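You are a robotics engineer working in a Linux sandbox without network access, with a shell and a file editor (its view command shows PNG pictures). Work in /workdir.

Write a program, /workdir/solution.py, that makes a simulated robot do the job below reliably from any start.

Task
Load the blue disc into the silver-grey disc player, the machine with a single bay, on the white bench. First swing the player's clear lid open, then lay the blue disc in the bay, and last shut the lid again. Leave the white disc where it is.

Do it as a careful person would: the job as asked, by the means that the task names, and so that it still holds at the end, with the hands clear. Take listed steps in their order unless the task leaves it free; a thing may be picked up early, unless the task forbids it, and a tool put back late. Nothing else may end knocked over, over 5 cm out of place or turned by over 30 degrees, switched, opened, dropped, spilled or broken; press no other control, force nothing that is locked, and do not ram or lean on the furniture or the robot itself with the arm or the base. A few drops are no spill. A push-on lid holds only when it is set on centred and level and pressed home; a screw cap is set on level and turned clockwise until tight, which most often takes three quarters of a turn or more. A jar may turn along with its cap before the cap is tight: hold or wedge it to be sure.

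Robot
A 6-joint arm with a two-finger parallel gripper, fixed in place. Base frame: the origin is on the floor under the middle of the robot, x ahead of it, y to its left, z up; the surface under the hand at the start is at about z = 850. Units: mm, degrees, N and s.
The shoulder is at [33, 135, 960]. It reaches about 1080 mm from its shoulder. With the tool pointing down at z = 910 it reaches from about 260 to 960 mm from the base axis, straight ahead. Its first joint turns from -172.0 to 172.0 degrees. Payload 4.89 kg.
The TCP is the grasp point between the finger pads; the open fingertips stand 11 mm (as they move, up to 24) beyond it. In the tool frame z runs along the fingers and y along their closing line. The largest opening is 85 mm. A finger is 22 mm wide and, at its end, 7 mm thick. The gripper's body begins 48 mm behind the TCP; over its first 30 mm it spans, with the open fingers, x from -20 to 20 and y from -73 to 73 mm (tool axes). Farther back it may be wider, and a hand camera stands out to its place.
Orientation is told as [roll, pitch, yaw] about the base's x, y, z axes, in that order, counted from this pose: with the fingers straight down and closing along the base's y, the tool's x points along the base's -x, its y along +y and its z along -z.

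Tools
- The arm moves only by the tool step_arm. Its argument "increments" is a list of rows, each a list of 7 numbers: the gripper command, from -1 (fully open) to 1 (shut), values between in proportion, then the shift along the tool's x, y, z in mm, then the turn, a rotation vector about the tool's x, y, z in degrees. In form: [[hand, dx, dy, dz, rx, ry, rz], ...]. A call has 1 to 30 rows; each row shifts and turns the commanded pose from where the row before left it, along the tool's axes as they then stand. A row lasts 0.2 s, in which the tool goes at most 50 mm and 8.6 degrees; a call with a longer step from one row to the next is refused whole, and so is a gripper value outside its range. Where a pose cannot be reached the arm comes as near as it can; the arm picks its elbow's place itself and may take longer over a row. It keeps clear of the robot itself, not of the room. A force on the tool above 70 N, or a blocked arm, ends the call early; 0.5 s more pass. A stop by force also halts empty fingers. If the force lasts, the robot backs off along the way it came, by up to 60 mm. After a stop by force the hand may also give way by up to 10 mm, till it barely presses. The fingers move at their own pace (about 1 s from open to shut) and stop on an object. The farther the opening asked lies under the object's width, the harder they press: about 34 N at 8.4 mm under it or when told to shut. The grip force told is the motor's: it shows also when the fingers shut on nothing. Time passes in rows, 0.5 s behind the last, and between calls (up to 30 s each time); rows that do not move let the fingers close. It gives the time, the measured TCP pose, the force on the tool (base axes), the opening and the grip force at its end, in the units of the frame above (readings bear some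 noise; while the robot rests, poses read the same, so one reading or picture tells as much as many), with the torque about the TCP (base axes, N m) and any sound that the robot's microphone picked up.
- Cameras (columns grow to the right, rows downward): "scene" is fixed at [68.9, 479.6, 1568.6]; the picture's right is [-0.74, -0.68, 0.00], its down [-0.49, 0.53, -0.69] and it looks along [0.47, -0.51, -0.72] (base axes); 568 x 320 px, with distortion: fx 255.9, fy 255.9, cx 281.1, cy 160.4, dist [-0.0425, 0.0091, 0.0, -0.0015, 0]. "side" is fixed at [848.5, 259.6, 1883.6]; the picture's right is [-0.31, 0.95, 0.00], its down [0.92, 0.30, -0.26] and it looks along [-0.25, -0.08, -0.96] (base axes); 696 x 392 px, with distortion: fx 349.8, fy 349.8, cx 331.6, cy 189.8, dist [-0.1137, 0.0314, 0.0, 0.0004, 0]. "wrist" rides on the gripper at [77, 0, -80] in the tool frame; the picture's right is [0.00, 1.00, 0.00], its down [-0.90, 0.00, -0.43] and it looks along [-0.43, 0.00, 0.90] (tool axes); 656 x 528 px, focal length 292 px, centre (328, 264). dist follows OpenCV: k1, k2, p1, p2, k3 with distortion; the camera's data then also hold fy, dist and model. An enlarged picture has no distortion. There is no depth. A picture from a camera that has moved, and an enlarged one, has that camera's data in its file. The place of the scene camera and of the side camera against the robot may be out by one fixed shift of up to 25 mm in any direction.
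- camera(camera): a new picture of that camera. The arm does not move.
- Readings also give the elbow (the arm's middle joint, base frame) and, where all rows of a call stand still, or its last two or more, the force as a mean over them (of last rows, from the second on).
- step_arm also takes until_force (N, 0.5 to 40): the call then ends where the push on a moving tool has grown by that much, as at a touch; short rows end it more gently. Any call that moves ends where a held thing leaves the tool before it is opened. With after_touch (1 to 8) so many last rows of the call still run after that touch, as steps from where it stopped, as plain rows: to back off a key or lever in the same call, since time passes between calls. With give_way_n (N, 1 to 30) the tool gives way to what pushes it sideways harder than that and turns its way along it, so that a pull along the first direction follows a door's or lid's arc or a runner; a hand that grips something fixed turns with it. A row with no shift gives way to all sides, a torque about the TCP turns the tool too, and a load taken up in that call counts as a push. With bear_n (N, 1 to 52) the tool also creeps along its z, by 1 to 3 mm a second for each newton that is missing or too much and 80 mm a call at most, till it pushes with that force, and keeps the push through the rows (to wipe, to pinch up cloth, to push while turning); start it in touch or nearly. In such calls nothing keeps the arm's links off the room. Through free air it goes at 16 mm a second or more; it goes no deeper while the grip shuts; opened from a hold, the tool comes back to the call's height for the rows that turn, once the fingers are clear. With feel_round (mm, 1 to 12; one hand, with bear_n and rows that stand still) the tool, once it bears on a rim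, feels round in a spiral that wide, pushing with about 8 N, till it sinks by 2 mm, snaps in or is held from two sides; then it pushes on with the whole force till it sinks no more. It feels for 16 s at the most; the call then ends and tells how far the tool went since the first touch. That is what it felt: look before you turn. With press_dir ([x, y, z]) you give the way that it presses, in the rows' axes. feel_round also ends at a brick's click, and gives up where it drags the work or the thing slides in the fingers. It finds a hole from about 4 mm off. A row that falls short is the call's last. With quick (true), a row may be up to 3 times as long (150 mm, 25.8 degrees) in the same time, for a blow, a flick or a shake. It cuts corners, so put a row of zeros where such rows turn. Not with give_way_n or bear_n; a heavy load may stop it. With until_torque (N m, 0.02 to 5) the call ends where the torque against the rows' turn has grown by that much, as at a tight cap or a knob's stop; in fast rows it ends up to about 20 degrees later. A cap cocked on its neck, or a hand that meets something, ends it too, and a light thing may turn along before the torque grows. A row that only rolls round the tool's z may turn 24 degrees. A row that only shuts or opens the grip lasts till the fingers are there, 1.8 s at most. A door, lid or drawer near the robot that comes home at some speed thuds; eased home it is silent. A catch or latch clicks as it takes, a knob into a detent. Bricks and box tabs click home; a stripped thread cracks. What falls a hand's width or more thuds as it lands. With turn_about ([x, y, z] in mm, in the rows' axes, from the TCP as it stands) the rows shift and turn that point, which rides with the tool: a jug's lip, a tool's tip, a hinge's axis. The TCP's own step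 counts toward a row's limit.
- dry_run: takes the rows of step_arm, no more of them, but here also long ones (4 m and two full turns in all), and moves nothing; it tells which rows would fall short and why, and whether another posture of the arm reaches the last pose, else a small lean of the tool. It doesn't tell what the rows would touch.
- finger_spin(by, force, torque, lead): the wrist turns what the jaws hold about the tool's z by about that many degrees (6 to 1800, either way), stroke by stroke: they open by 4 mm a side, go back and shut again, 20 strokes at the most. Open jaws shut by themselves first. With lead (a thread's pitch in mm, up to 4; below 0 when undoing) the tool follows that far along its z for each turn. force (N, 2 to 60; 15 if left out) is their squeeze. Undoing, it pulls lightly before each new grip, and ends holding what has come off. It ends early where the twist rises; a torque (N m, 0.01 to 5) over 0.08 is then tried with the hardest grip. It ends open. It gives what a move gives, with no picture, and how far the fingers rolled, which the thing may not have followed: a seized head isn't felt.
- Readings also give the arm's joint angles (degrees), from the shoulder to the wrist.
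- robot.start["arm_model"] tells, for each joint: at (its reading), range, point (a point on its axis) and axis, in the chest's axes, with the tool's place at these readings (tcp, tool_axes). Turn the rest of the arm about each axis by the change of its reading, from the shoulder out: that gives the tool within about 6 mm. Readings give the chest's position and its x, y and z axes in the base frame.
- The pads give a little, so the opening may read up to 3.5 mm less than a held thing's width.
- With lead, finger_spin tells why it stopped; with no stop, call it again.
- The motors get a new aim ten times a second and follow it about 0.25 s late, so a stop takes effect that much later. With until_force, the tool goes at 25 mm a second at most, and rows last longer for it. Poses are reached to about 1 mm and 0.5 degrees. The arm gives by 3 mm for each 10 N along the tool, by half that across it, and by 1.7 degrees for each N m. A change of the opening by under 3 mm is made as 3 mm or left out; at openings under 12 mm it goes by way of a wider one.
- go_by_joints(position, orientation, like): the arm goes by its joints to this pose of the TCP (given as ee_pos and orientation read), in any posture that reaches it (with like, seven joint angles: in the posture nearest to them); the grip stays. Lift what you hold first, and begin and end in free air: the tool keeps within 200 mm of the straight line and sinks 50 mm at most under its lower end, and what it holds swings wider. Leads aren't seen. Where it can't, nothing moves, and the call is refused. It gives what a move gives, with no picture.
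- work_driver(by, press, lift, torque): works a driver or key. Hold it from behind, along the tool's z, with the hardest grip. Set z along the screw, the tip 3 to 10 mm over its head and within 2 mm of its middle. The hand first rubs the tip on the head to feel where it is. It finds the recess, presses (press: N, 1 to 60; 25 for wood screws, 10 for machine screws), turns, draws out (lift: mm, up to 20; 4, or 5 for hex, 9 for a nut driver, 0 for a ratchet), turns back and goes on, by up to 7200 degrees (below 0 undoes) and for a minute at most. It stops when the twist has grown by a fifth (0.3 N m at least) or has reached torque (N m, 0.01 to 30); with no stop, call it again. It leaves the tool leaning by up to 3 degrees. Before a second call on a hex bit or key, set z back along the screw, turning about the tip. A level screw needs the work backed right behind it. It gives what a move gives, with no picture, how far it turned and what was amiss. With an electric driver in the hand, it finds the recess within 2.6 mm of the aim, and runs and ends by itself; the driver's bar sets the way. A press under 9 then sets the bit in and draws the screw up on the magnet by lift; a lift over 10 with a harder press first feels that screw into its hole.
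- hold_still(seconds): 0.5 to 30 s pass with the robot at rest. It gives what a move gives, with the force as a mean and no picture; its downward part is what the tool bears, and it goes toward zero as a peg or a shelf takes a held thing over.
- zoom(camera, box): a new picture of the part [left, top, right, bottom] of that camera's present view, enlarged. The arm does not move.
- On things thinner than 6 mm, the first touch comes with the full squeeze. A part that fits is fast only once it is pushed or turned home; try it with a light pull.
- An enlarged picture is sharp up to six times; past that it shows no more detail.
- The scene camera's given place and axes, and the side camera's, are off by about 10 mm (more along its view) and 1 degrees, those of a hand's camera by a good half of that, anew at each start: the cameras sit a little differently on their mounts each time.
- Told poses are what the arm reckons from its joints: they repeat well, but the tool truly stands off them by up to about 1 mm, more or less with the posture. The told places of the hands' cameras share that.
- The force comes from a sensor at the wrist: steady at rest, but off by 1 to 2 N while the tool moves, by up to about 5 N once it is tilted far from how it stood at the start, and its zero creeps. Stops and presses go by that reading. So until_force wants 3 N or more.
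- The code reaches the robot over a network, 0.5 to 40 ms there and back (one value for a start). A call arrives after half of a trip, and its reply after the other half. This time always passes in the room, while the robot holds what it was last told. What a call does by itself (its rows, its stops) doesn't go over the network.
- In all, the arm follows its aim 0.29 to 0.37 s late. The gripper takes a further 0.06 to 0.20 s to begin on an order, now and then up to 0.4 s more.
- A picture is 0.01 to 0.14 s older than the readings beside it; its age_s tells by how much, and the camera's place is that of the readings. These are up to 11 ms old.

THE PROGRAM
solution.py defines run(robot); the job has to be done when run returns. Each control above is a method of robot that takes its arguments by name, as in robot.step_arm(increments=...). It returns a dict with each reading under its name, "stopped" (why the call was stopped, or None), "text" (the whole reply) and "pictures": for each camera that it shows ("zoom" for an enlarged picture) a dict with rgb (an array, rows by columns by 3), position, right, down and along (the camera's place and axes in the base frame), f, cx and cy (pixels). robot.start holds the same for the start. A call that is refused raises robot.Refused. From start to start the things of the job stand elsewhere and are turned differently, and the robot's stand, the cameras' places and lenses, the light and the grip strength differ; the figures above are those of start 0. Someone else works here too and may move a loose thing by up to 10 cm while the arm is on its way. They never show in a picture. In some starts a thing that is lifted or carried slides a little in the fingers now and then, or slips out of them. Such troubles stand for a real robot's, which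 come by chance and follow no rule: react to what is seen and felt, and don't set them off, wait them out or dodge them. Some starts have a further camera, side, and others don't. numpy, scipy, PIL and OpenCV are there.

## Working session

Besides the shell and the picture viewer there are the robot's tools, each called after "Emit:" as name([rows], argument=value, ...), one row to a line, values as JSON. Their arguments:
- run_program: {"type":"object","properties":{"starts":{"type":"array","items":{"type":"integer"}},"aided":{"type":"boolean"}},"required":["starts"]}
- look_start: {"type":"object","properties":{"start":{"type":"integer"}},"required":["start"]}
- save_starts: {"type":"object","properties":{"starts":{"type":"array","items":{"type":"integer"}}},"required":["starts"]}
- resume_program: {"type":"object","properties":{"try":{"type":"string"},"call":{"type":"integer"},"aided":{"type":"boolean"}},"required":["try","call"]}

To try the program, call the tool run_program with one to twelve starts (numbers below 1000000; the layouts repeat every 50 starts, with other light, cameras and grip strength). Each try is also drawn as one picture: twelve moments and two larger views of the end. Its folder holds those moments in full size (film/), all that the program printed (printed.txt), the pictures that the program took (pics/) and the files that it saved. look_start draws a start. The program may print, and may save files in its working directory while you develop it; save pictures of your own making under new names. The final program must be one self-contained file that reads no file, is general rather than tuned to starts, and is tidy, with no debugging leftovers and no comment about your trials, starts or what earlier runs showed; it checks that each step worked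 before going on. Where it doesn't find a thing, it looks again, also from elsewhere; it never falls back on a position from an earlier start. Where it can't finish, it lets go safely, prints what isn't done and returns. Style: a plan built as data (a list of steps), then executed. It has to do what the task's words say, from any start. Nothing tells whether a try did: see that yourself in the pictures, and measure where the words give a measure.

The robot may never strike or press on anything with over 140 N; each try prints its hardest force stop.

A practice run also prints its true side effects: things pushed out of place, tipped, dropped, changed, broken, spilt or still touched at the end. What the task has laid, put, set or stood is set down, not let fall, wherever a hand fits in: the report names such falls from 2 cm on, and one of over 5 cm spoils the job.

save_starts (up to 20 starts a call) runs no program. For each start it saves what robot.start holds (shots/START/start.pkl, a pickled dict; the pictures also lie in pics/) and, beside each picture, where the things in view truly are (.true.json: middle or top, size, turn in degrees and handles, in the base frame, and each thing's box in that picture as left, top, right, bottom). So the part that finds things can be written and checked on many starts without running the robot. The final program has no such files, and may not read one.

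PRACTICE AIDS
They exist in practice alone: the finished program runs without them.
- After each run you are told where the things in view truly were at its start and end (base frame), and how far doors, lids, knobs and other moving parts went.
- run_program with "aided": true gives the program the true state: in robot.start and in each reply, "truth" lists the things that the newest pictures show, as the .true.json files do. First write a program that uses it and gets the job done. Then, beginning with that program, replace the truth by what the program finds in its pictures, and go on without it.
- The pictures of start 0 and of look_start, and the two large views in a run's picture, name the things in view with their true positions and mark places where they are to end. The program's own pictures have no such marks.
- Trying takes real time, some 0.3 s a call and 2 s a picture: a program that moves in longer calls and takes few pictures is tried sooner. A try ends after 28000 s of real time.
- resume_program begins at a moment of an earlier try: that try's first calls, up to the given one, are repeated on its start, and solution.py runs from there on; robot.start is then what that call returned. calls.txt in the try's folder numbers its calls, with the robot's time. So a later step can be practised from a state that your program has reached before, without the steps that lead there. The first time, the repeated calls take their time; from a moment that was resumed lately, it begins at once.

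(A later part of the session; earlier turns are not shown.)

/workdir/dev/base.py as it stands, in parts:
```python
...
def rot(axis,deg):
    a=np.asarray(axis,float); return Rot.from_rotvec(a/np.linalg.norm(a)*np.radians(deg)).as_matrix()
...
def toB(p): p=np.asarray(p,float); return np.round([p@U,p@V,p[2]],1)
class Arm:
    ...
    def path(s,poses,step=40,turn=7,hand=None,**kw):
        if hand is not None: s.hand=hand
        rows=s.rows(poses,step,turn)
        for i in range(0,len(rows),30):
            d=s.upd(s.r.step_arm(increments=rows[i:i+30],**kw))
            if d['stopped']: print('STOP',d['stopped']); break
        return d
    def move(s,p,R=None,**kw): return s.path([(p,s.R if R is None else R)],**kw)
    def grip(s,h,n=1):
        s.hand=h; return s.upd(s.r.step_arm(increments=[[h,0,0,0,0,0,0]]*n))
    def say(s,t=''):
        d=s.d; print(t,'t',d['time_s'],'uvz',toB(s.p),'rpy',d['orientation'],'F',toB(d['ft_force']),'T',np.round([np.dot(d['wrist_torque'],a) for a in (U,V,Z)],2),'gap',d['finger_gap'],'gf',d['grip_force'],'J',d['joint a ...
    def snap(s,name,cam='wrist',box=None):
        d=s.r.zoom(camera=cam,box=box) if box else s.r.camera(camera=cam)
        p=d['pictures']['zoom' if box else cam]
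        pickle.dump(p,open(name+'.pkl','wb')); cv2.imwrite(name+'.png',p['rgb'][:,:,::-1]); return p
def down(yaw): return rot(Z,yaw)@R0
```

Emit:
run_program(starts=[1], aided=true)

```text
start 1: the program ran to its end; ended at 19 s after 15 calls; force stops 0; side effects: none; picture: runs/004_start1/film.png
truly, at the start (base frame, mm): player lid middle [800.0, 234.0, 936.0], turned to -0.0 degrees (shut 0.0, open 100.0); master disc middle [501.0, 50.0, 851.0], turned 143.0 degrees; player bay top [803.0, 237.0, 910.0], turned -45.0 degrees; copier start button middle [520.0, 336.0, 928.0], slid to -0.0 (shut 0.0, open 3.0)
truly, at the end (base frame, mm): player lid middle [800.0, 234.0, 936.0], turned to -0.0 degrees (shut 0.0, open 100.0); master disc middle [501.0, 50.0, 851.0], turned 143.0 degrees; player bay top [803.0, 237.0, 910.0], turned -45.0 degrees; blank disc middle [364.0, 223.0, 851.0], turned -45.0 degrees; store bench second drawer middle [559.0, 106.0, 727.0], slid to 0.0 (shut 0.0, open 360.0); player play button middle [681.0, 186.0, 913.0], slid to -0.0 (shut 0.0, open 3.0); player skip button middle [716.0, 151.0, 913.0], slid to -0.0 (shut 0.0, open 3.0); player stop button middle [752.0, 115.0, 913.0], slid to -0.0 (shut 0.0, open 3.0); copier start button middle [520.0, 336.0, 928.0], slid to -0.0 (shut 0.0, open 3.0)
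truly, parts that move: player lid turns from 0 (shut) to 100 (open) degrees: -0 at the start, -0 to -0 on the way, -0 at the end; copier start button slides from 0 (shut) to 3 (open) mm: -0 at the start, -0 to -0 on the way, -0 at the end; player skip button slides from 0 (shut) to 3 (open) mm: -0 at the start, -0 to -0 on the way, -0 at the end; player stop button slides from 0 (shut) to 3 (open) mm: -0 at the start, -0 to -0 on the way, -0 at the end; player play button slides from 0 (shut) to 3 (open) mm: -0 at the start, -0 to -0 on the way, -0 at the end; player power switch slides from 0 (shut) to 14 (open) mm: 0 at the start, 0 to 0 on the way, 0 at the end; disc copy lid turns from 0 (shut) to 100 (open) degrees: -0 at the start, -0 to -0 on the way, -0 at the end; store bench second drawer slides from 0 (shut) to 360 (open) mm: 0 at the start, 0 to 0 on the way, 0 at the end
, 'size': [160.0, 150.0], 'yaw': -45.0}, {'name': 'copier start button', 'centre': [520.0, 336.0, 928.0], 'handles': [[520.0, 336.0, 931.0]], 'moves': 'slides', 'axis': [0.0, 0.0, -1.0], 'now': -0.0, 'shut_open': [0.0, 3.0]}]
time_s: 2.9
ee_pos: [718.2, 152.3, 1160.5]
orientation: [0.2, 0.1, 44.9]
ft_force: [-0.1, 0.6, 0.2]
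wrist_torque: [-0.09, -0.03, 0.01]
finger_gap: 85.2
grip_force: 0.1
joint angles: [1.6, 24.4, 0.0, 57.4, 81.6, 89.9, -43.3]
elbow: [235.2, 11.9, 1346.9]
joints allow a turn about the tool's z of: [210.0, -130.0]
chest position: [-0.0, 0.2, 960.0]
chest axes: [[1.0, 0.0, 0.0], [0.0, 1.0, 0.0], [0.0, 0.0, 1.0]]
dict_keys(['stopped', 'text', 'time_s', 'ee_pos', 'orientation', 'ft_force', 'wrist_torque', 'finger_gap', 'grip_force', 'joint angles', 'elbow', "joints allow a turn about the tool's z of", 'chest position', 'chest axes', 'truth', 'pictures']) dict_keys([])
 t 2.9 uvz [ 400.2  615.5 1160.5] rpy [0.2, 0.1, 44.9] F [-0.5  0.4  0.2] T [-0.04 -0.08  0.01] gap 85.2 gf 0.1 J [1.6, 24.4, 0.0, 57.4, 81.6, 89.9, -43.3] None
 t 4.3 uvz [ 399.6  675.9 1019.5] rpy [-0.3, 0.2, 45.3] F [0.1 0.5 0.6] T [-0.08  0.01  0.01] gap 85.2 gf 0.0 J [5.1, 32.3, 0.0, 66.1, 98.5, 90.4, -40.3] None
2.00 times; it has an f, cx and cy of its own
{'position': array([ 706.6,  139.7, 1099.3]), 'right': array([-0.7104,  0.7037, -0.0048]), 'down': array([0.6348, 0.6438, 0.4274]), 'along': array([ 0.3039,  0.3006, -0.9041]), 'f': 582.9, 'cx': 328.0, 'cy': 264.0, 'age_s': 0.133, 'rgb': (528, 656, 3)}
 t 6.0 uvz [400.8 565.4 979.9] rpy [0.1, -30.4, 44.7] F [-1.3  1.8 -0.6] T [-0.18 -0.17 -0.13] gap 85.2 gf 0.1 J [-11.2, 13.4, 0.0, 110.0, 141.5, 65.2, -51.9] None
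 t 7.6 uvz [ 399.5  615.2 1109.5] rpy [0.1, 0.0, 45.1] F [-0.1  0.7  0.4] T [-0.11 -0.03  0.  ] gap 85.2 gf 0.1 J [1.6, 23.5, 0.0, 66.2, 89.7, 90.0, -43.5] None
 t 11.1 uvz [ 270.5  715.4 1009.9] rpy [-0.2, -20.4, -44.9] F [-0.1  0.8 -0.4] T [-0.12 -0.06 -0.02] gap 85.2 gf 0.0 J [21.7, 28.2, 0.0, 78.3, 114.7, 108.7, 65.3] None
 t 14.5 uvz [ 401.1  615.3 1109.1] rpy [0.3, -0.1, 44.9] F [-0.1  0.4  0. ] T [-0.06 -0.02  0.  ] gap 85.2 gf 0.1 J [1.4, 23.7, 0.0, 66.0, 89.6, 89.7, -43.5] None
 t 16.9 uvz [319.9 347.2 949.4] rpy [-0.1, -0.3, 45.4] F [0.  0.7 0.5] T [-0.12  0.01  0.01] gap 85.2 gf 0.1 J [-16.4, -7.3, 0.0, 126.4, 119.3, 89.8, -61.8] None
 t 18.7 uvz [318.1 200.5 931.2] rpy [-0.6, -40.0, 45.0] F [-0.8  2.1 -0.2] T [-0.18 -0.1  -0.14] gap 85.2 gf 0.1 J [-73.9, -28.6, 0.0, 145.9, 96.0, 55.4, -125.4] None
```

```bash
cd /workdir; ls -R runs/004_start1; cat runs/004_start1/calls.txt | cut -c1-200; cat > dev/mont.py <<'E'
import cv2,sys,numpy as np
def mont(ims,cols,w):
    h=int(w*max(i.shape[0]/i.shape[1] for i in ims))
    rows=(len(ims)+cols-1)//cols
    M=np.zeros((rows*h,cols*w,3),np.uint8)
    for k,i in enumerate(ims):
        j=cv2.resize(i,(w,int(w*i.shape[0]/i.shape[1])),interpolation=cv2.INTER_AREA)
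        M[k//cols*h:k//cols*h+j.shape[0],k%cols*w:k%cols*w+w]=j
    return M
if __name__=='__main__':
    out,cols,w=sys.argv[1],int(sys.argv[2]),int(sys.argv[3])
    cv2.imwrite(out,mont([cv2.imread(f) for f in sys.argv[4:]],cols,w))
E
python3 dev/mont.py v/a.png 3 656 runs/004_start1/a?.png
```

```text
runs/004_start1:
a1.pkl
a1.png
a2.pkl
a2.png
a3.pkl
a3.png
a4.pkl
a4.png
a5.pkl
a5.png
a6.pkl
a6.png
calls.txt
film
film.png
pics
printed.txt
solution.py

runs/004_start1/film:
00_0s.png
01_0s.png
02_6s.png
03_6s.png
04_6s.png
05_11s.png
06_11s.png
07_17s.png
08_17s.png
09_17s.png
10_19s.png
11_19s.png

runs/004_start1/pics:
000_scene.json
000_scene.png
000_side.json
000_side.png
000_wrist.json
000_wrist.png
002_wrist.json
002_wrist.png
004_wrist.json
004_wrist.png
005_zoom.json
005_zoom.png
008_wrist.json
008_wrist.png
012_wrist.json
012_wrist.png
016_wrist.json
016_wrist.png
018_wrist.json
018_wrist.png
1 2.9 s step_arm
2 2.9 s camera
3 4.3 s step_arm
4 4.3 s camera
5 4.4 s zoom
6 6.0 s step_arm
7 6.0 s camera
8 7.6 s step_arm
9 11.1 s step_arm
10 11.1 s camera
11 14.5 s step_arm
12 16.9 s step_arm
13 16.9 s camera
14 18.7 s step_arm
15 18.7 s camera
```

View /workdir/v/a.png

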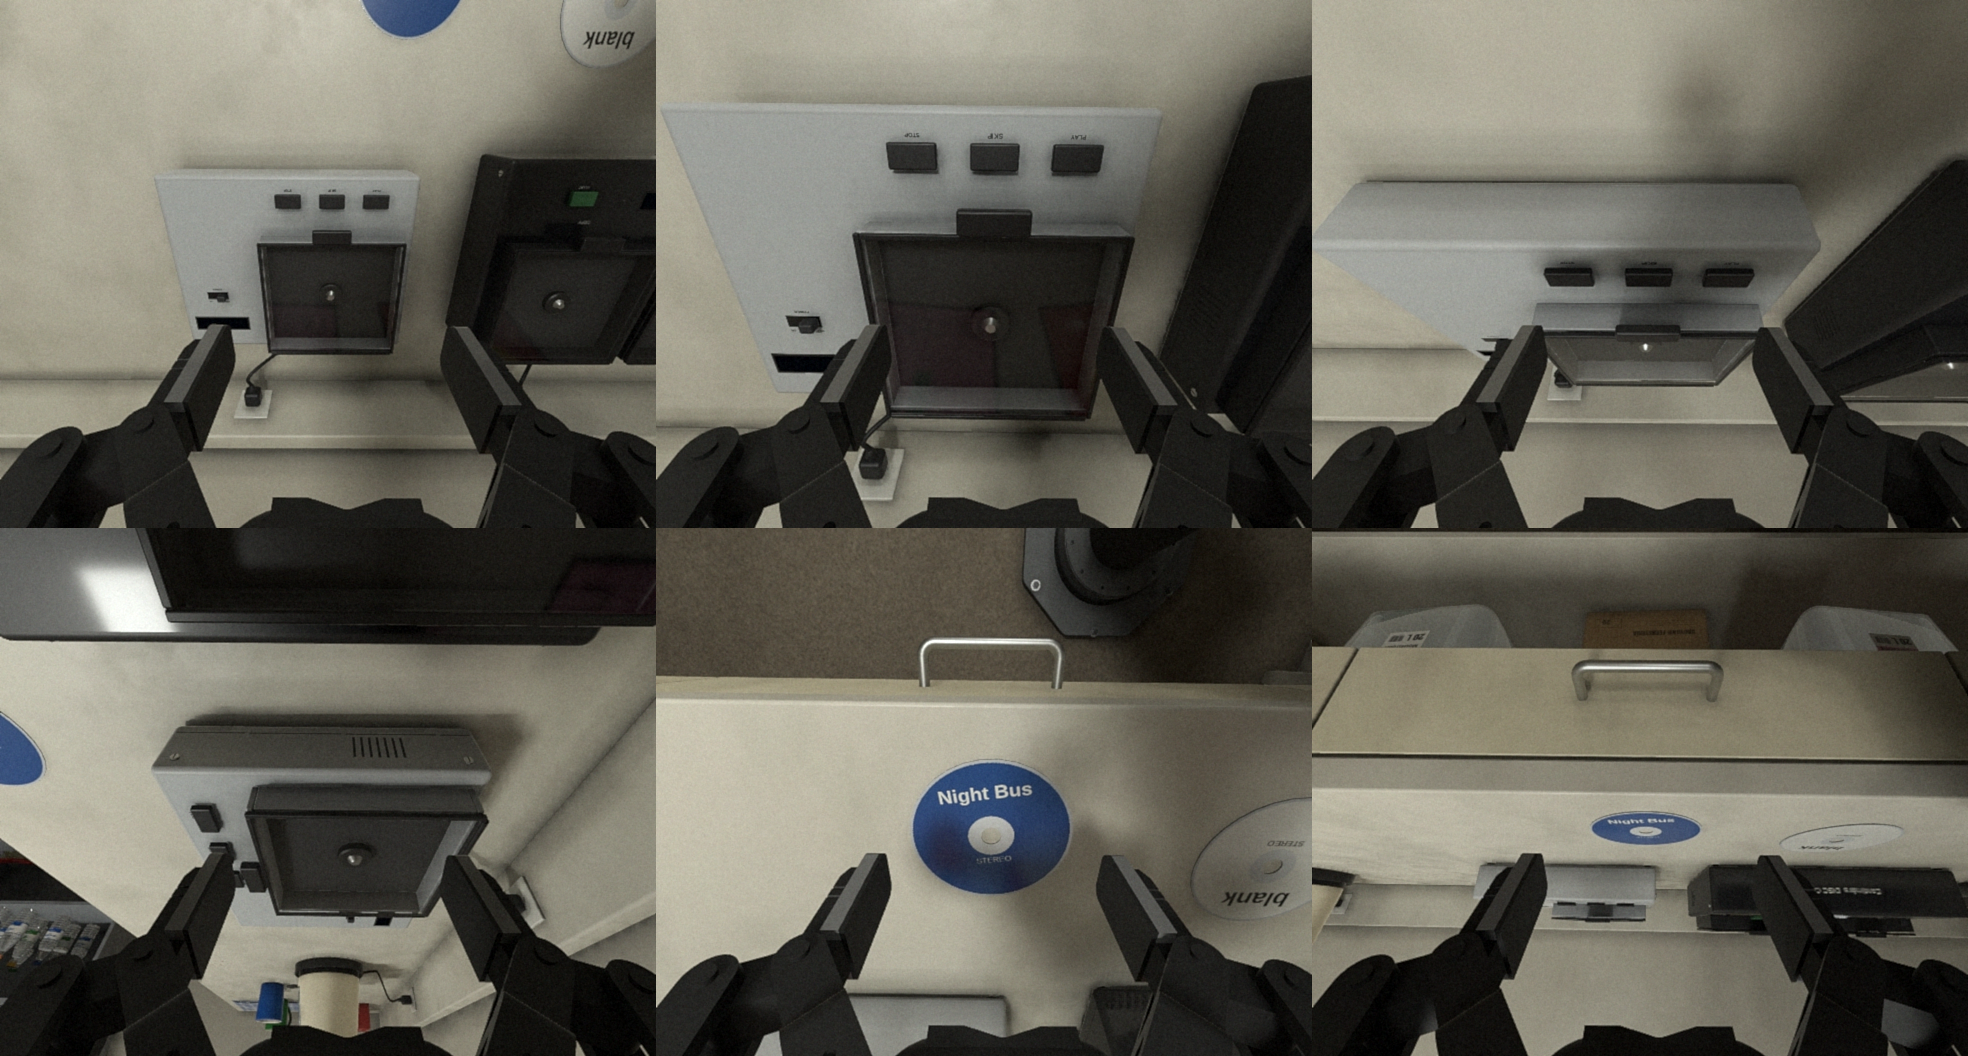

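```bash
cd /workdir; cat > dev/e1.py <<'E'
def proj(p,X):
    d=np.asarray(X,float)-p['position']; z=d@p['along']
    return np.array([p['cx']+p['f']*(d@p['right'])/z,p['cy']+p['f']*(d@p['down'])/z])
def zs(a,name,X,k):
    p=a.snap(name); c=proj(p,X); w,h=328/k,264/k
    c=np.clip(c,[w,h],[656-w,528-h])
    a.snap(name+'z',box=[int(c[0]-w),int(c[1]-h),int(c[0]+w),int(c[1]+h)])
def run(robot):
    a=Arm(robot)
    bay=np.array([803,237,910.])
    a.move(bay-V*120+Z*250,down(45))
    a.move(bay-V*40+Z*110,down(45)); a.say()
    zs(a,'a1',bay,2)
    a.move(bay-V*170+Z*60,rot(U,45)@down(45)); a.say()
    zs(a,'a2',bay-V*70+Z*20,3)
    a.move(bay-V*120+Z*200,down(45)); a.say()
    a.move(bay-V*70+U*170+Z*120,down(135)); a.say()
    a.move(bay-V*70+U*170+Z*70,rot(V,45)@down(135)); a.say()
    zs(a,'a3',bay-V*70+Z*20,3)
    a.move(bay-V*70+U*170+Z*120,down(135)); a.say()
    a.move(bay-V*0+U*100+Z*120,down(135)); a.say()
    zs(a,'a4',bay,3)
    a.move(bay-V*120+Z*200,down(45)); a.say()
    a.move([501,50,950],down(45)); a.say()
    zs(a,'a5',[501,50,850],2.5)
    a.grip(1,8); a.say()
    zs(a,'a6',a.p,3)
E
cat dev/base.py dev/e1.py > solution.py
```

```text
(no output)
```

Emit:
run_program(starts=[1], aided=true)

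```text
start 1: the program ran to its end; ended at 25 s after 23 calls; force stops 0; side effects: none; picture: runs/005_start1/film.png
truly, at the start (base frame, mm): player lid middle [800.0, 234.0, 936.0], turned to -0.0 degrees (shut 0.0, open 100.0); master disc middle [501.0, 50.0, 851.0], turned 143.0 degrees; player bay top [803.0, 237.0, 910.0], turned -45.0 degrees; copier start button middle [520.0, 336.0, 928.0], slid to -0.0 (shut 0.0, open 3.0)
truly, at the end (base frame, mm): player lid middle [800.0, 234.0, 936.0], turned to -0.0 degrees (shut 0.0, open 100.0); master disc middle [501.0, 50.0, 851.0], turned 143.0 degrees; player bay top [803.0, 237.0, 910.0], turned -45.0 degrees; player play button middle [681.0, 186.0, 913.0], slid to -0.0 (shut 0.0, open 3.0); store bench second drawer middle [559.0, 106.0, 727.0], slid to 0.0 (shut 0.0, open 360.0); blank disc middle [364.0, 223.0, 851.0], turned -45.0 degrees; player skip button middle [716.0, 151.0, 913.0], slid to -0.0 (shut 0.0, open 3.0); player stop button middle [752.0, 115.0, 913.0], slid to -0.0 (shut 0.0, open 3.0); copier start button middle [520.0, 336.0, 928.0], slid to -0.0 (shut 0.0, open 3.0); disc player middle [817.0, 180.0, 891.0], turned -45.0 degrees; disc copy lid middle [598.0, 438.0, 951.0], turned to -0.0 degrees (shut 0.0, open 100.0); player power switch middle [907.0, 139.0, 916.0], slid to 0.0 (shut 0.0, open 14.0); disc copier middle [506.0, 477.0, 898.0], turned -45.0 degrees
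truly, parts that move: player lid turns from 0 (shut) to 100 (open) degrees: -0 at the start, -0 to -0 on the way, -0 at the end; copier start button slides from 0 (shut) to 3 (open) mm: -0 at the start, -0 to -0 on the way, -0 at the end; player skip button slides from 0 (shut) to 3 (open) mm: -0 at the start, -0 to -0 on the way, -0 at the end; player stop button slides from 0 (shut) to 3 (open) mm: -0 at the start, -0 to -0 on the way, -0 at the end; player play button slides from 0 (shut) to 3 (open) mm: -0 at the start, -0 to -0 on the way, -0 at the end; player power switch slides from 0 (shut) to 14 (open) mm: 0 at the start, 0 to 0 on the way, 0 at the end; disc copy lid turns from 0 (shut) to 100 (open) degrees: -0 at the start, -0 to -0 on the way, -0 at the end; store bench second drawer slides from 0 (shut) to 360 (open) mm: 0 at the start, 0 to 0 on the way, 0 at the end
 t 4.5 uvz [ 400.2  696.4 1019.5] rpy [0.1, -0.1, 45.3] F [0.4 0.2 0.2] T [-0.04  0.03  0.01] gap 85.2 gf 0.0 J [5.9, 35.0, 0.0, 61.8, 96.9, 89.9, -39.3] None
 t 6.6 uvz [400.4 565.5 970.7] rpy [-0.7, -45.2, 45.1] F [-1.6  2.3 -0.6] T [-0.14 -0.18 -0.23] gap 85.2 gf 0.1 J [-15.9, 15.2, 0.0, 119.1, 161.0, 52.1, -51.4] None
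 t 8.7 uvz [ 400.2  615.4 1109.7] rpy [0.1, 0.4, 45.3] F [0.  0.3 0. ] T [-0.05  0.01  0.  ] gap 85.2 gf 0.1 J [1.7, 23.8, 0.0, 65.7, 89.2, 90.3, -43.6] None
 t 11.8 uvz [ 570.2  665.7 1030.4] rpy [-0.4, -0.2, 135.0] F [0.7 0.8 0.9] T [-0.12  0.09  0.  ] gap 85.2 gf 0.1 J [-4.8, 47.6, 0.0, 38.7, 86.3, 89.6, -139.8] None
 t 13.4 uvz [ 570.2  664.  1007.1] rpy [-0.3, -18.5, 135.0] F [ 0.3 -0.4  0.2] T [ 0.06  0.03 -0.02] gap 85.2 gf 0.1 J [-8.2, 66.8, 0.0, 3.1, 55.1, 78.8, -144.6] None
 t 14.7 uvz [ 569.3  664.8 1030.9] rpy [0.2, -0.3, 135.0] F [ 0.4 -0.   0.6] T [ 0.01  0.05 -0.01] gap 85.2 gf 0.0 J [-4.7, 47.8, 0.0, 38.1, 85.6, 90.0, -139.7] None
 t 15.9 uvz [ 500.   735.7 1030. ] rpy [-0.3, 0.2, 135.0] F [-0.5 -0.2  0.7] T [ 0.03 -0.07  0.  ] gap 85.2 gf 0.0 J [2.3, 50.7, 0.0, 33.1, 84.1, 89.9, -132.7] None
 t 19.2 uvz [ 400.6  615.7 1109.9] rpy [-0.1, -0.1, 44.9] F [0.3 0.1 0. ] T [-0.02  0.05  0.  ] gap 85.2 gf 0.1 J [1.6, 23.6, 0.0, 66.1, 89.8, 90.0, -43.4] None
 t 21.4 uvz [318.2 388.9 951.5] rpy [0.2, 0.0, 45.1] F [-0.2  0.9  0.3] T [-0.13 -0.04  0.  ] gap 85.2 gf 0.1 J [-11.2, -2.7, 0.0, 121.8, 118.9, 89.8, -56.3] None
 t 24.9 uvz [318.1 388.8 951.4] rpy [0.3, 0.1, 45.1] F [-0.3  0.7  0.3] T [-0.11 -0.05  0.  ] gap 0.0 gf 24.4 J [-11.2, -2.6, 0.0, 121.7, 118.8, 90.0, -56.3] None
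```

```bash
cd /workdir; python3 dev/mont.py v/a.png 3 656 runs/005_start1/a?z.png
```

```text
(no output)
```

View /workdir/v/a.png

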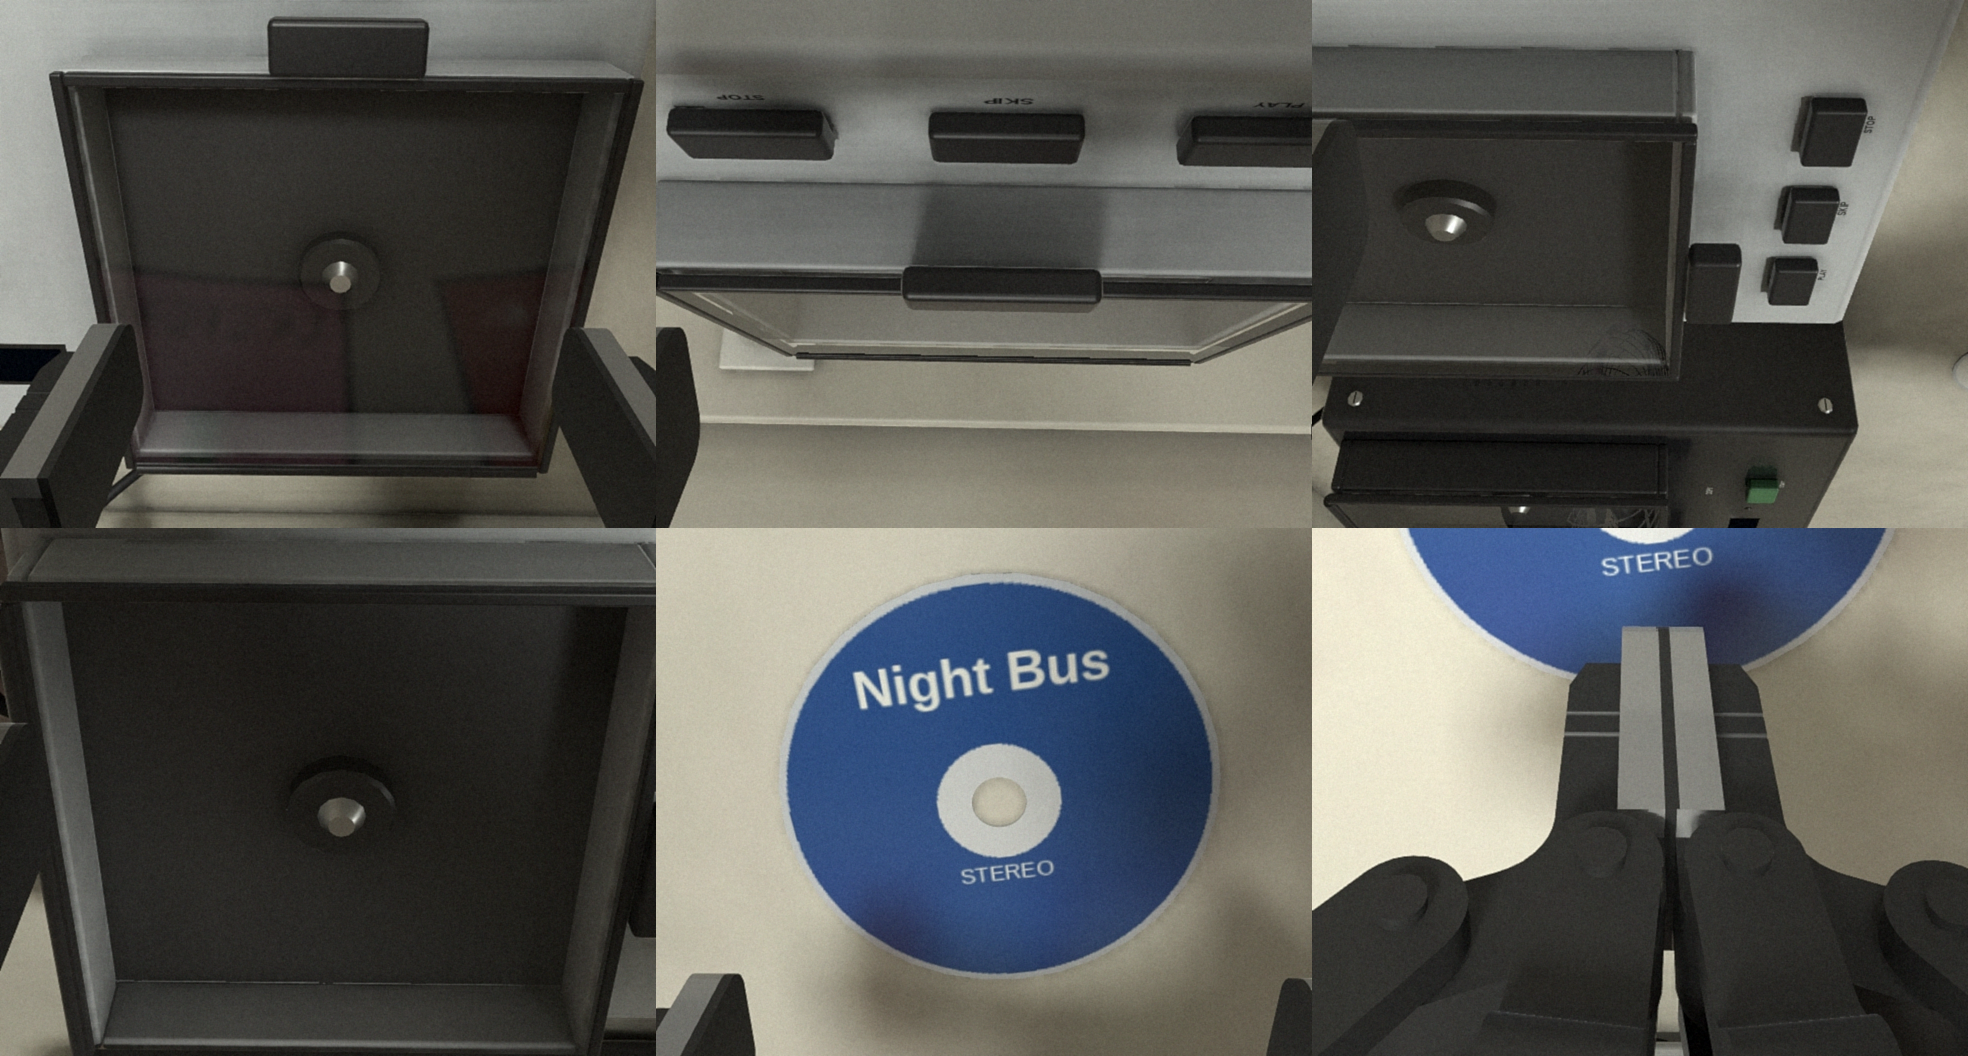

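```bash
cd /workdir; cat > dev/geo.py <<'E'
import sys; sys.path.insert(0,'/workdir/dev')
from base import *
def L(f): return pickle.load(open(f,'rb'))
def ray(p,x,y):
    d=p['along']+p['right']*(x-p['cx'])/p['f']+p['down']*(y-p['cy'])/p['f']; return d/np.linalg.norm(d)
def onz(p,x,y,z):
    d=ray(p,x,y); return p['position']+d*(z-p['position'][2])/d[2]
def tri(*obs):
    A=np.zeros((3,3));b=np.zeros(3)
    for p,x,y in obs:
        d=ray(p,x,y);M=np.eye(3)-np.outer(d,d);A+=M;b+=M@p['position']
    X=np.linalg.solve(A,b)
    return X,[round(float(np.linalg.norm(np.cross(ray(p,x,y),X-p['position']))),1) for p,x,y in obs]
def proj(p,X):
    d=np.asarray(X,float)-p['position']; z=d@p['along']
    return np.stack([p['cx']+p['f']*(d@p['right'])/z,p['cy']+p['f']*(d@p['down'])/z],-1)
E
cat > /tmp/m.py <<'E'
import sys; sys.path.insert(0,'/workdir/dev')
from geo import *
P={k:L(f'runs/005_start1/a{k}z.pkl') for k in range(1,7)}
X,r=tri((P[1],340,284),(P[3],1446-1312,233),(P[4],341,825-528)); print('spindle top',toB(X),r)
for n,x,y,z in [('tab',268,18,940),('tab',429,20,940),('tab',270,76,940),('tab',427,78,940),('lid',50,72,938),('lid',643,80,938),('lid',127,473,938),('lid',547,473,938),('floor',105,90,910),('floor',155,411,910),('floor',517,415,910),('tt',300,272,915),('tt',380,272,915),('sp',322,275,916),('sp',358,275,916),('spt',329,284,923),('spt',351,284,923)]:
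    print(n,toB(onz(P[1],x,y,z)))
for n,x,y,z in [('floor',116,981-528,910),('floor',559,986-528,910),('tt',286,808-528,915),('tt',397,808-528,915)]:
    print(n,toB(onz(P[4],x,y,z)))
for n,x,y,z in [('disc',780-656,775-528,851),('disc',1220-656,775-528,851),('blue',787-656,775-528,851),('blue',1212-656,775-528,851),('h',972-656,802-528,851),('h',1026-656,802-528,851),('h',937-656,802-528,851),('h',1061-656,802-528,851)]:
    print(n,toB(onz(P[5],x,y,z)))
p=L('runs/004_start1/a5.pkl')
for x,y in [(10,701-528),(640,709-528),(925-656,645-528),(1060-656,645-528)]: print('edge',toB(onz(p,x,y,850)),toB(onz(p,x,y,760)))
p=L('runs/004_start1/a2.pkl')
for x,y in [(662-656,108),(1160-656,113),(778-656,390),(887-656,143),(936-656,170),(972-656,143),(1018-656,170)]: print('body',toB(onz(p,x,y,910)),toB(onz(p,x,y,916)))
E
python3 /tmp/m.py; grep -o "'name': 'disc player'[^}]*}" -r runs/005_start1/printed.txt; cat shots/*/pics/*.true.json | grep -o '{"name": "\(disc player\|player play button\|store bench[^"]*\)"[^}]*}' | head -5
```

```text
spindle top [396.8 732.8 920. ] [3.9, 3.3, 0.7]
tab [416.7 641.2 940. ]
tab [374.4 641.6 940. ]
tab [416.7 656.5 940. ]
tab [373.7 656.9 940. ]
lid [477.7 656.1 938. ]
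lid [313.1 657.8 938. ]
lid [479.3 814.1 938. ]
lid [313.9 813.8 938. ]
floor [474.1 668.5 910. ]
floor [475.2 809.8 910. ]
floor [317.8 811.8 910. ]
tt [410.9 735.5 915. ]
tt [381.2 735.5 915. ]
sp [402.7 736.2 916. ]
sp [389.4 736.2 916. ]
spt [400.2 735.5 923. ]
spt [392.3 735.5 923. ]
floor [319.5 807.  910. ]
floor [317.9 658.9 910. ]
tt [399.2 748.2 915. ]
tt [399.3 716.1 915. ]
disc [373.6 383.7 851. ]
disc [256.5 383.9 851. ]
blue [371.7 383.7 851. ]
blue [258.6 383.9 851. ]
h [322.6 391.7 851. ]
h [308.  391.7 851. ]
h [332.1 391.6 851. ]
h [298.5 391.7 851. ]
edge [509.6 296.9 850. ] [604.6 310.8 760. ]
edge [134.5 299.5 850. ] [ 40.7 314.7 760. ]
edge [353.5 266.4 850. ] [370. 265. 760.]
edge [279.6 266.  850. ] [258.8 264.4 760. ]
body [587.3 589.8 910. ] [581.4 590.  916. ]
body [300.4 591.  910. ] [303.6 591.2 916. ]
body [587.6 815.6 910. ] [581.7 808.7 916. ]
body [460.1 607.8 910. ] [458.2 607.5 916. ]
body [431.6 623.2 910. ] [430.6 622.4 916. ]
body [408.9 607.5 910. ] [408.7 607.2 916. ]
body [380.4 622.9 910. ] [381.1 622.2 916. ]
{"name": "player play button", "centre": [646.0, 222.0, 913.0], "handles": [[646.0, 222.0, 916.0]], "moves": "slides", "axis": [0.0, 0.0, -1.0], "now": -0.0, "shut_open": [0.0, 3.0], "box": [352, 293, 363, 307]}
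{"name": "player play button", "centre": [646.0, 222.0, 913.0], "handles": [[646.0, 222.0, 916.0]], "moves": "slides", "axis": [0.0, 0.0, -1.0], "now": -0.0, "shut_open": [0.0, 3.0], "box": [348, 226, 362, 233]}
{"name": "player play button", "centre": [646.0, 222.0, 913.0], "handles": [[646.0, 222.0, 916.0]], "moves": "slides", "axis": [0.0, 0.0, -1.0], "now": -0.0, "shut_open": [0.0, 3.0], "box": [360, 291, 379, 308]}
{"name": "player play button", "centre": [646.0, 222.0, 913.0], "handles": [[646.0, 222.0, 916.0]], "moves": "slides", "axis": [0.0, 0.0, -1.0], "now": -0.0, "shut_open": [0.0, 3.0], "box": [213, 229, 218, 239]}
{"name": "player play button", "centre": [646.0, 222.0, 913.0], "handles": [[646.0, 222.0, 916.0]], "moves": "slides", "axis": [0.0, 0.0, -1.0], "now": -0.0, "shut_open": [0.0, 3.0], "box": [331, 225, 346, 236]}
```

```bash
cd /workdir; cat > dev/kin.py <<'E'
import sys; sys.path.insert(0,'/workdir/dev')
from geo import *
from scipy.optimize import least_squares
M=L('/workdir/shots/0/start.pkl')['arm_model']
IDX=[0,1,3,4,5,6]
AT=np.array(M['at'])[IDX]; PT=np.array(M['point'])[IDX]+[0,0,960]; AX=np.array(M['axis'])[IDX]; RG=np.array(M['range'])[IDX]
TCP=np.array(M['tcp'])+[0,0,960]; TR=np.array(M['tool_axes']).T
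def fk(q,pts=False):
    R=np.eye(3);t=np.zeros(3);P=[]
    for i in range(6):
        P.append(R@PT[i]+t)
        r=rot(AX[i],q[i]-AT[i]); t=R@(PT[i]-r@PT[i])+t; R=R@r
    return (R@TCP+t,R@TR,P) if pts else (R@TCP+t,R@TR)
def ik(p,R,q0):
    def f(q):
        a,b=fk(q); return np.r_[a-p,300*Rot.from_matrix(b@R.T).as_rotvec()]
    s=least_squares(f,q0,method='lm'); return s.x,np.linalg.norm(s.fun)
def frame(z,y):
    z=np.asarray(z,float);z=z/np.linalg.norm(z); y=np.asarray(y,float); y=y-z*(y@z); y/=np.linalg.norm(y); return np.c_[np.cross(y,z),y,z]
def track(poses,q):
    p,R=fk(q); out=[]
    for P,Q in poses:
        rv=Rot.from_matrix(R.T@Q).as_rotvec(); n=max(2,int(np.degrees(np.linalg.norm(rv))/10),int(np.linalg.norm(P-p)/60))
        for k in range(1,n+1):
            q,e=ik(p+(P-p)*k/n,R@Rot.from_rotvec(rv*k/n).as_matrix(),q); out.append((q,e))
        p,R=P,Q
    return out
E
cat > /tmp/k.py <<'E'
import sys; sys.path.insert(0,'/workdir/dev')
from kin import *
import json,glob
for s in range(40):
    T={}
    for f in glob.glob(f'shots/{s}/pics/*.true.json'):
        for t in json.load(open(f))['things']: T[t['name']]=t
    b=toB(T['player bay']['top']);m=toB(T['master disc']['centre'])
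    d=L(f'shots/{s}/start.pkl'); p=d['pictures']['side']
    im=p['rgb'].astype(float); g=(im[...,1]>1.25*im[...,0])&(im[...,1]>1.25*im[...,2])&(im[...,1]>40)
    n,l,st,c=cv2.connectedComponentsWithStats(g.astype(np.uint8))
    G=[toB(onz(p,*c[i],870))[:2]-b[:2] for i in range(1,n) if st[i,4]>60]
    print(s,b[:2],m[:2],(m-b)[:2].round(),'edge dist',round(m[1]-b[1]+437),[g.round() for g in G if 150<g[0]<600 and -450<g[1]<0], d['pictures']['wrist']['f'],d['pictures']['wrist']['rgb'].shape,toB(d['pictures']['scene']['position']))
E
python3 /tmp/k.py
```

```text
0 [449.7 784.9] [386.1 511.9] [ -64. -273.] edge dist 164 [array([ 401., -304.])] 291.5 (528, 656, 3) [-290.4  387.8 1568.6]
1 [400.2 735.4] [318.9 389.6] [ -81. -346.] edge dist 91 [] 291.5 (528, 656, 3) [ -39.1  618.8 1420.2]
2 [399.5 734.7] [473.8 490.7] [  74. -244.] edge dist 193 [] 291.5 (528, 656, 3) [ 739.1 -144.8 1573.7]
3 [349.3 784.9] [346.5 454. ] [  -3. -331.] edge dist 106 [] 291.5 (528, 656, 3) [-395.3  487.2 1571. ]
4 [349.3 784.9] [331.6 457.5] [ -18. -327.] edge dist 110 [array([ 411., -338.])] 291.5 (528, 656, 3) [ 517.5 -166.8 1573.7]
5 [399.5 685.2] [583.4 374.1] [ 184. -311.] edge dist 126 [array([ 433., -323.])] 291.5 (528, 656, 3) [ 496.9 -390.8 1575.4]
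6 [399.5 734.7] [614.5 382.5] [ 215. -352.] edge dist 85 [array([ 383., -295.])] 291.5 (528, 656, 3) [-267.1  611.7 1422.3]
7 [399.5 734.7] [359.9 423.6] [ -40. -311.] edge dist 126 [array([ 407., -317.])] 291.5 (528, 656, 3) [ 589.6 -283.  1574.9]
8 [400.2 735.4] [244.7 376.2] [-156. -359.] edge dist 78 [array([ 418., -326.])] 291.5 (528, 656, 3) [-165.3  511.2 1574.3]
9 [399.5 785.6] [666.1 475.2] [ 267. -310.] edge dist 127 [array([ 402., -296.])] 291.5 (528, 656, 3) [ 728.3 -145.5 1576.8]
10 [349.3 735.4] [483.  427.8] [ 134. -308.] edge dist 129 [array([ 408., -350.])] 291.5 (528, 656, 3) [-165.5  526.8 1422.1]
11 [400.2 735.4] [420.  411.5] [  20. -324.] edge dist 113 [] 291.5 (528, 656, 3) [-267.7  604.9 1424.2]
12 [450.4 685.2] [340.8 308.3] [-110. -377.] edge dist 60 [array([ 413., -313.])] 291.5 (528, 656, 3) [-268.9  601.4 1424.1]
13 [399.5 785.6] [322.4 504.9] [ -77. -281.] edge dist 156 [array([ 401., -312.])] 291.5 (528, 656, 3) [-163.5  497.2 1421. ]
14 [350.  785.6] [488.6 429.2] [ 139. -356.] edge dist 81 [] 291.5 (528, 656, 3) [-166.3  507.8 1573. ]
15 [399.5 785.6] [463.9 492.1] [  64. -294.] edge dist 144 [] 291.5 (528, 656, 3) [-290.3  412.1 1420.4]
16 [349.3 735.4] [345.1 437. ] [  -4. -298.] edge dist 139 [array([ 418., -324.])] 291.5 (528, 656, 3) [-167.9  499.5 1572.8]
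17 [399.5 734.7] [305.5 506.3] [ -94. -228.] edge dist 209 [] 291.5 (528, 656, 3) [-389.2  497.9 1418.2]
18 [399.5 734.7] [627.9 407.3] [ 228. -327.] edge dist 110 [array([ 439., -329.])] 291.5 (528, 656, 3) [-274.   607.8 1572. ]
19 [449.7 735.4] [617.3 443.4] [ 168. -292.] edge dist 145 [array([ 401., -342.])] 291.5 (528, 656, 3) [ 492.5 -164.7 1422.7]
20 [449.7 735.4] [601.  398.8] [ 151. -337.] edge dist 100 [array([ 431., -327.])] 291.5 (528, 656, 3) [-264.4  612.4 1432.3]
21 [399.5 734.7] [429.9 359.2] [  30. -376.] edge dist 61 [] 291.5 (528, 656, 3) [-179.8  522.3 1564.3]
22 [349.3 735.4] [272.2 439.1] [ -77. -296.] edge dist 141 [array([ 411., -325.])] 291.5 (528, 656, 3) [-385.9  494.1 1585.7]
23 [449.7 735.4] [511.2 395.3] [  62. -340.] edge dist 97 [array([ 434., -314.])] 291.5 (528, 656, 3) [-146.   723.3 1420.3]
24 [399.5 785.6] [403.8 488.6] [   4. -297.] edge dist 140 [] 291.5 (528, 656, 3) [ 641.9  -33.  1425.2]
25 [399.5 785.6] [247.5 492.1] [-152. -294.] edge dist 144 [array([ 395., -336.])] 291.5 (528, 656, 3) [-153.8  715.2 1419.1]
26 [399.5 734.7] [560.  476.6] [ 160. -258.] edge dist 179 [array([ 418., -335.])] 291.5 (528, 656, 3) [ 716.2 -155.8 1575.8]
27 [449.7 784.9] [490.7 523.3] [  41. -262.] edge dist 175 [] 291.5 (528, 656, 3) [ 747.1 -142.6 1577.1]
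28 [399.5 785.6] [376.9 529.6] [ -23. -256.] edge dist 181 [array([ 434., -316.])] 291.5 (528, 656, 3) [-294.2  413.2 1576.3]
29 [350.  685.2] [227.7 342.2] [-122. -343.] edge dist 94 [array([ 417., -345.])] 291.5 (528, 656, 3) [-142.4  732.6 1419.2]
30 [449.7 735.4] [639.9 393.9] [ 190. -342.] edge dist 96 [array([ 410., -330.])] 291.5 (528, 656, 3) [ 509.2 -388.6 1586.1]
31 [449.7 735.4] [627.2 388.2] [ 178. -347.] edge dist 90 [] 291.5 (528, 656, 3) [ 502.3 -164.8 1415.9]
32 [449.7 784.9] [716.3 474.5] [ 267. -310.] edge dist 127 [array([ 416., -324.])] 291.5 (528, 656, 3) [ 623.8  -36.8 1420.4]
33 [399.5 734.7] [418.6 394.6] [  19. -340.] edge dist 97 [array([ 418., -314.])] 291.5 (528, 656, 3) [ 630.2  -35.3 1419.9]
34 [449.7 784.9] [642.8 502.8] [ 193. -282.] edge dist 155 [array([ 420., -314.])] 291.5 (528, 656, 3) [ 614.8  -43.  1418.2]
35 [449.7 735.4] [690.1 482.2] [ 240. -253.] edge dist 184 [array([ 417., -356.])] 291.5 (528, 656, 3) [-393.5  480.8 1576. ]
36 [449.7 735.4] [328.8 405.2] [-121. -330.] edge dist 107 [array([ 390., -306.])] 291.5 (528, 656, 3) [-273.3  605.8 1413.7]
37 [400.2 784.9] [670.3 521.8] [ 270. -263.] edge dist 174 [array([ 416., -316.])] 291.5 (528, 656, 3) [ 593.7 -279.7 1574. ]
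38 [449.7 784.9] [441.9 475.9] [  -8. -309.] edge dist 128 [array([ 418., -317.])] 291.5 (528, 656, 3) [-270.2  620.6 1576.8]
39 [349.3 735.4] [299.8 434.2] [ -50. -301.] edge dist 136 [array([ 417., -311.])] 291.5 (528, 656, 3) [-293.1  368.  1574.3]
```

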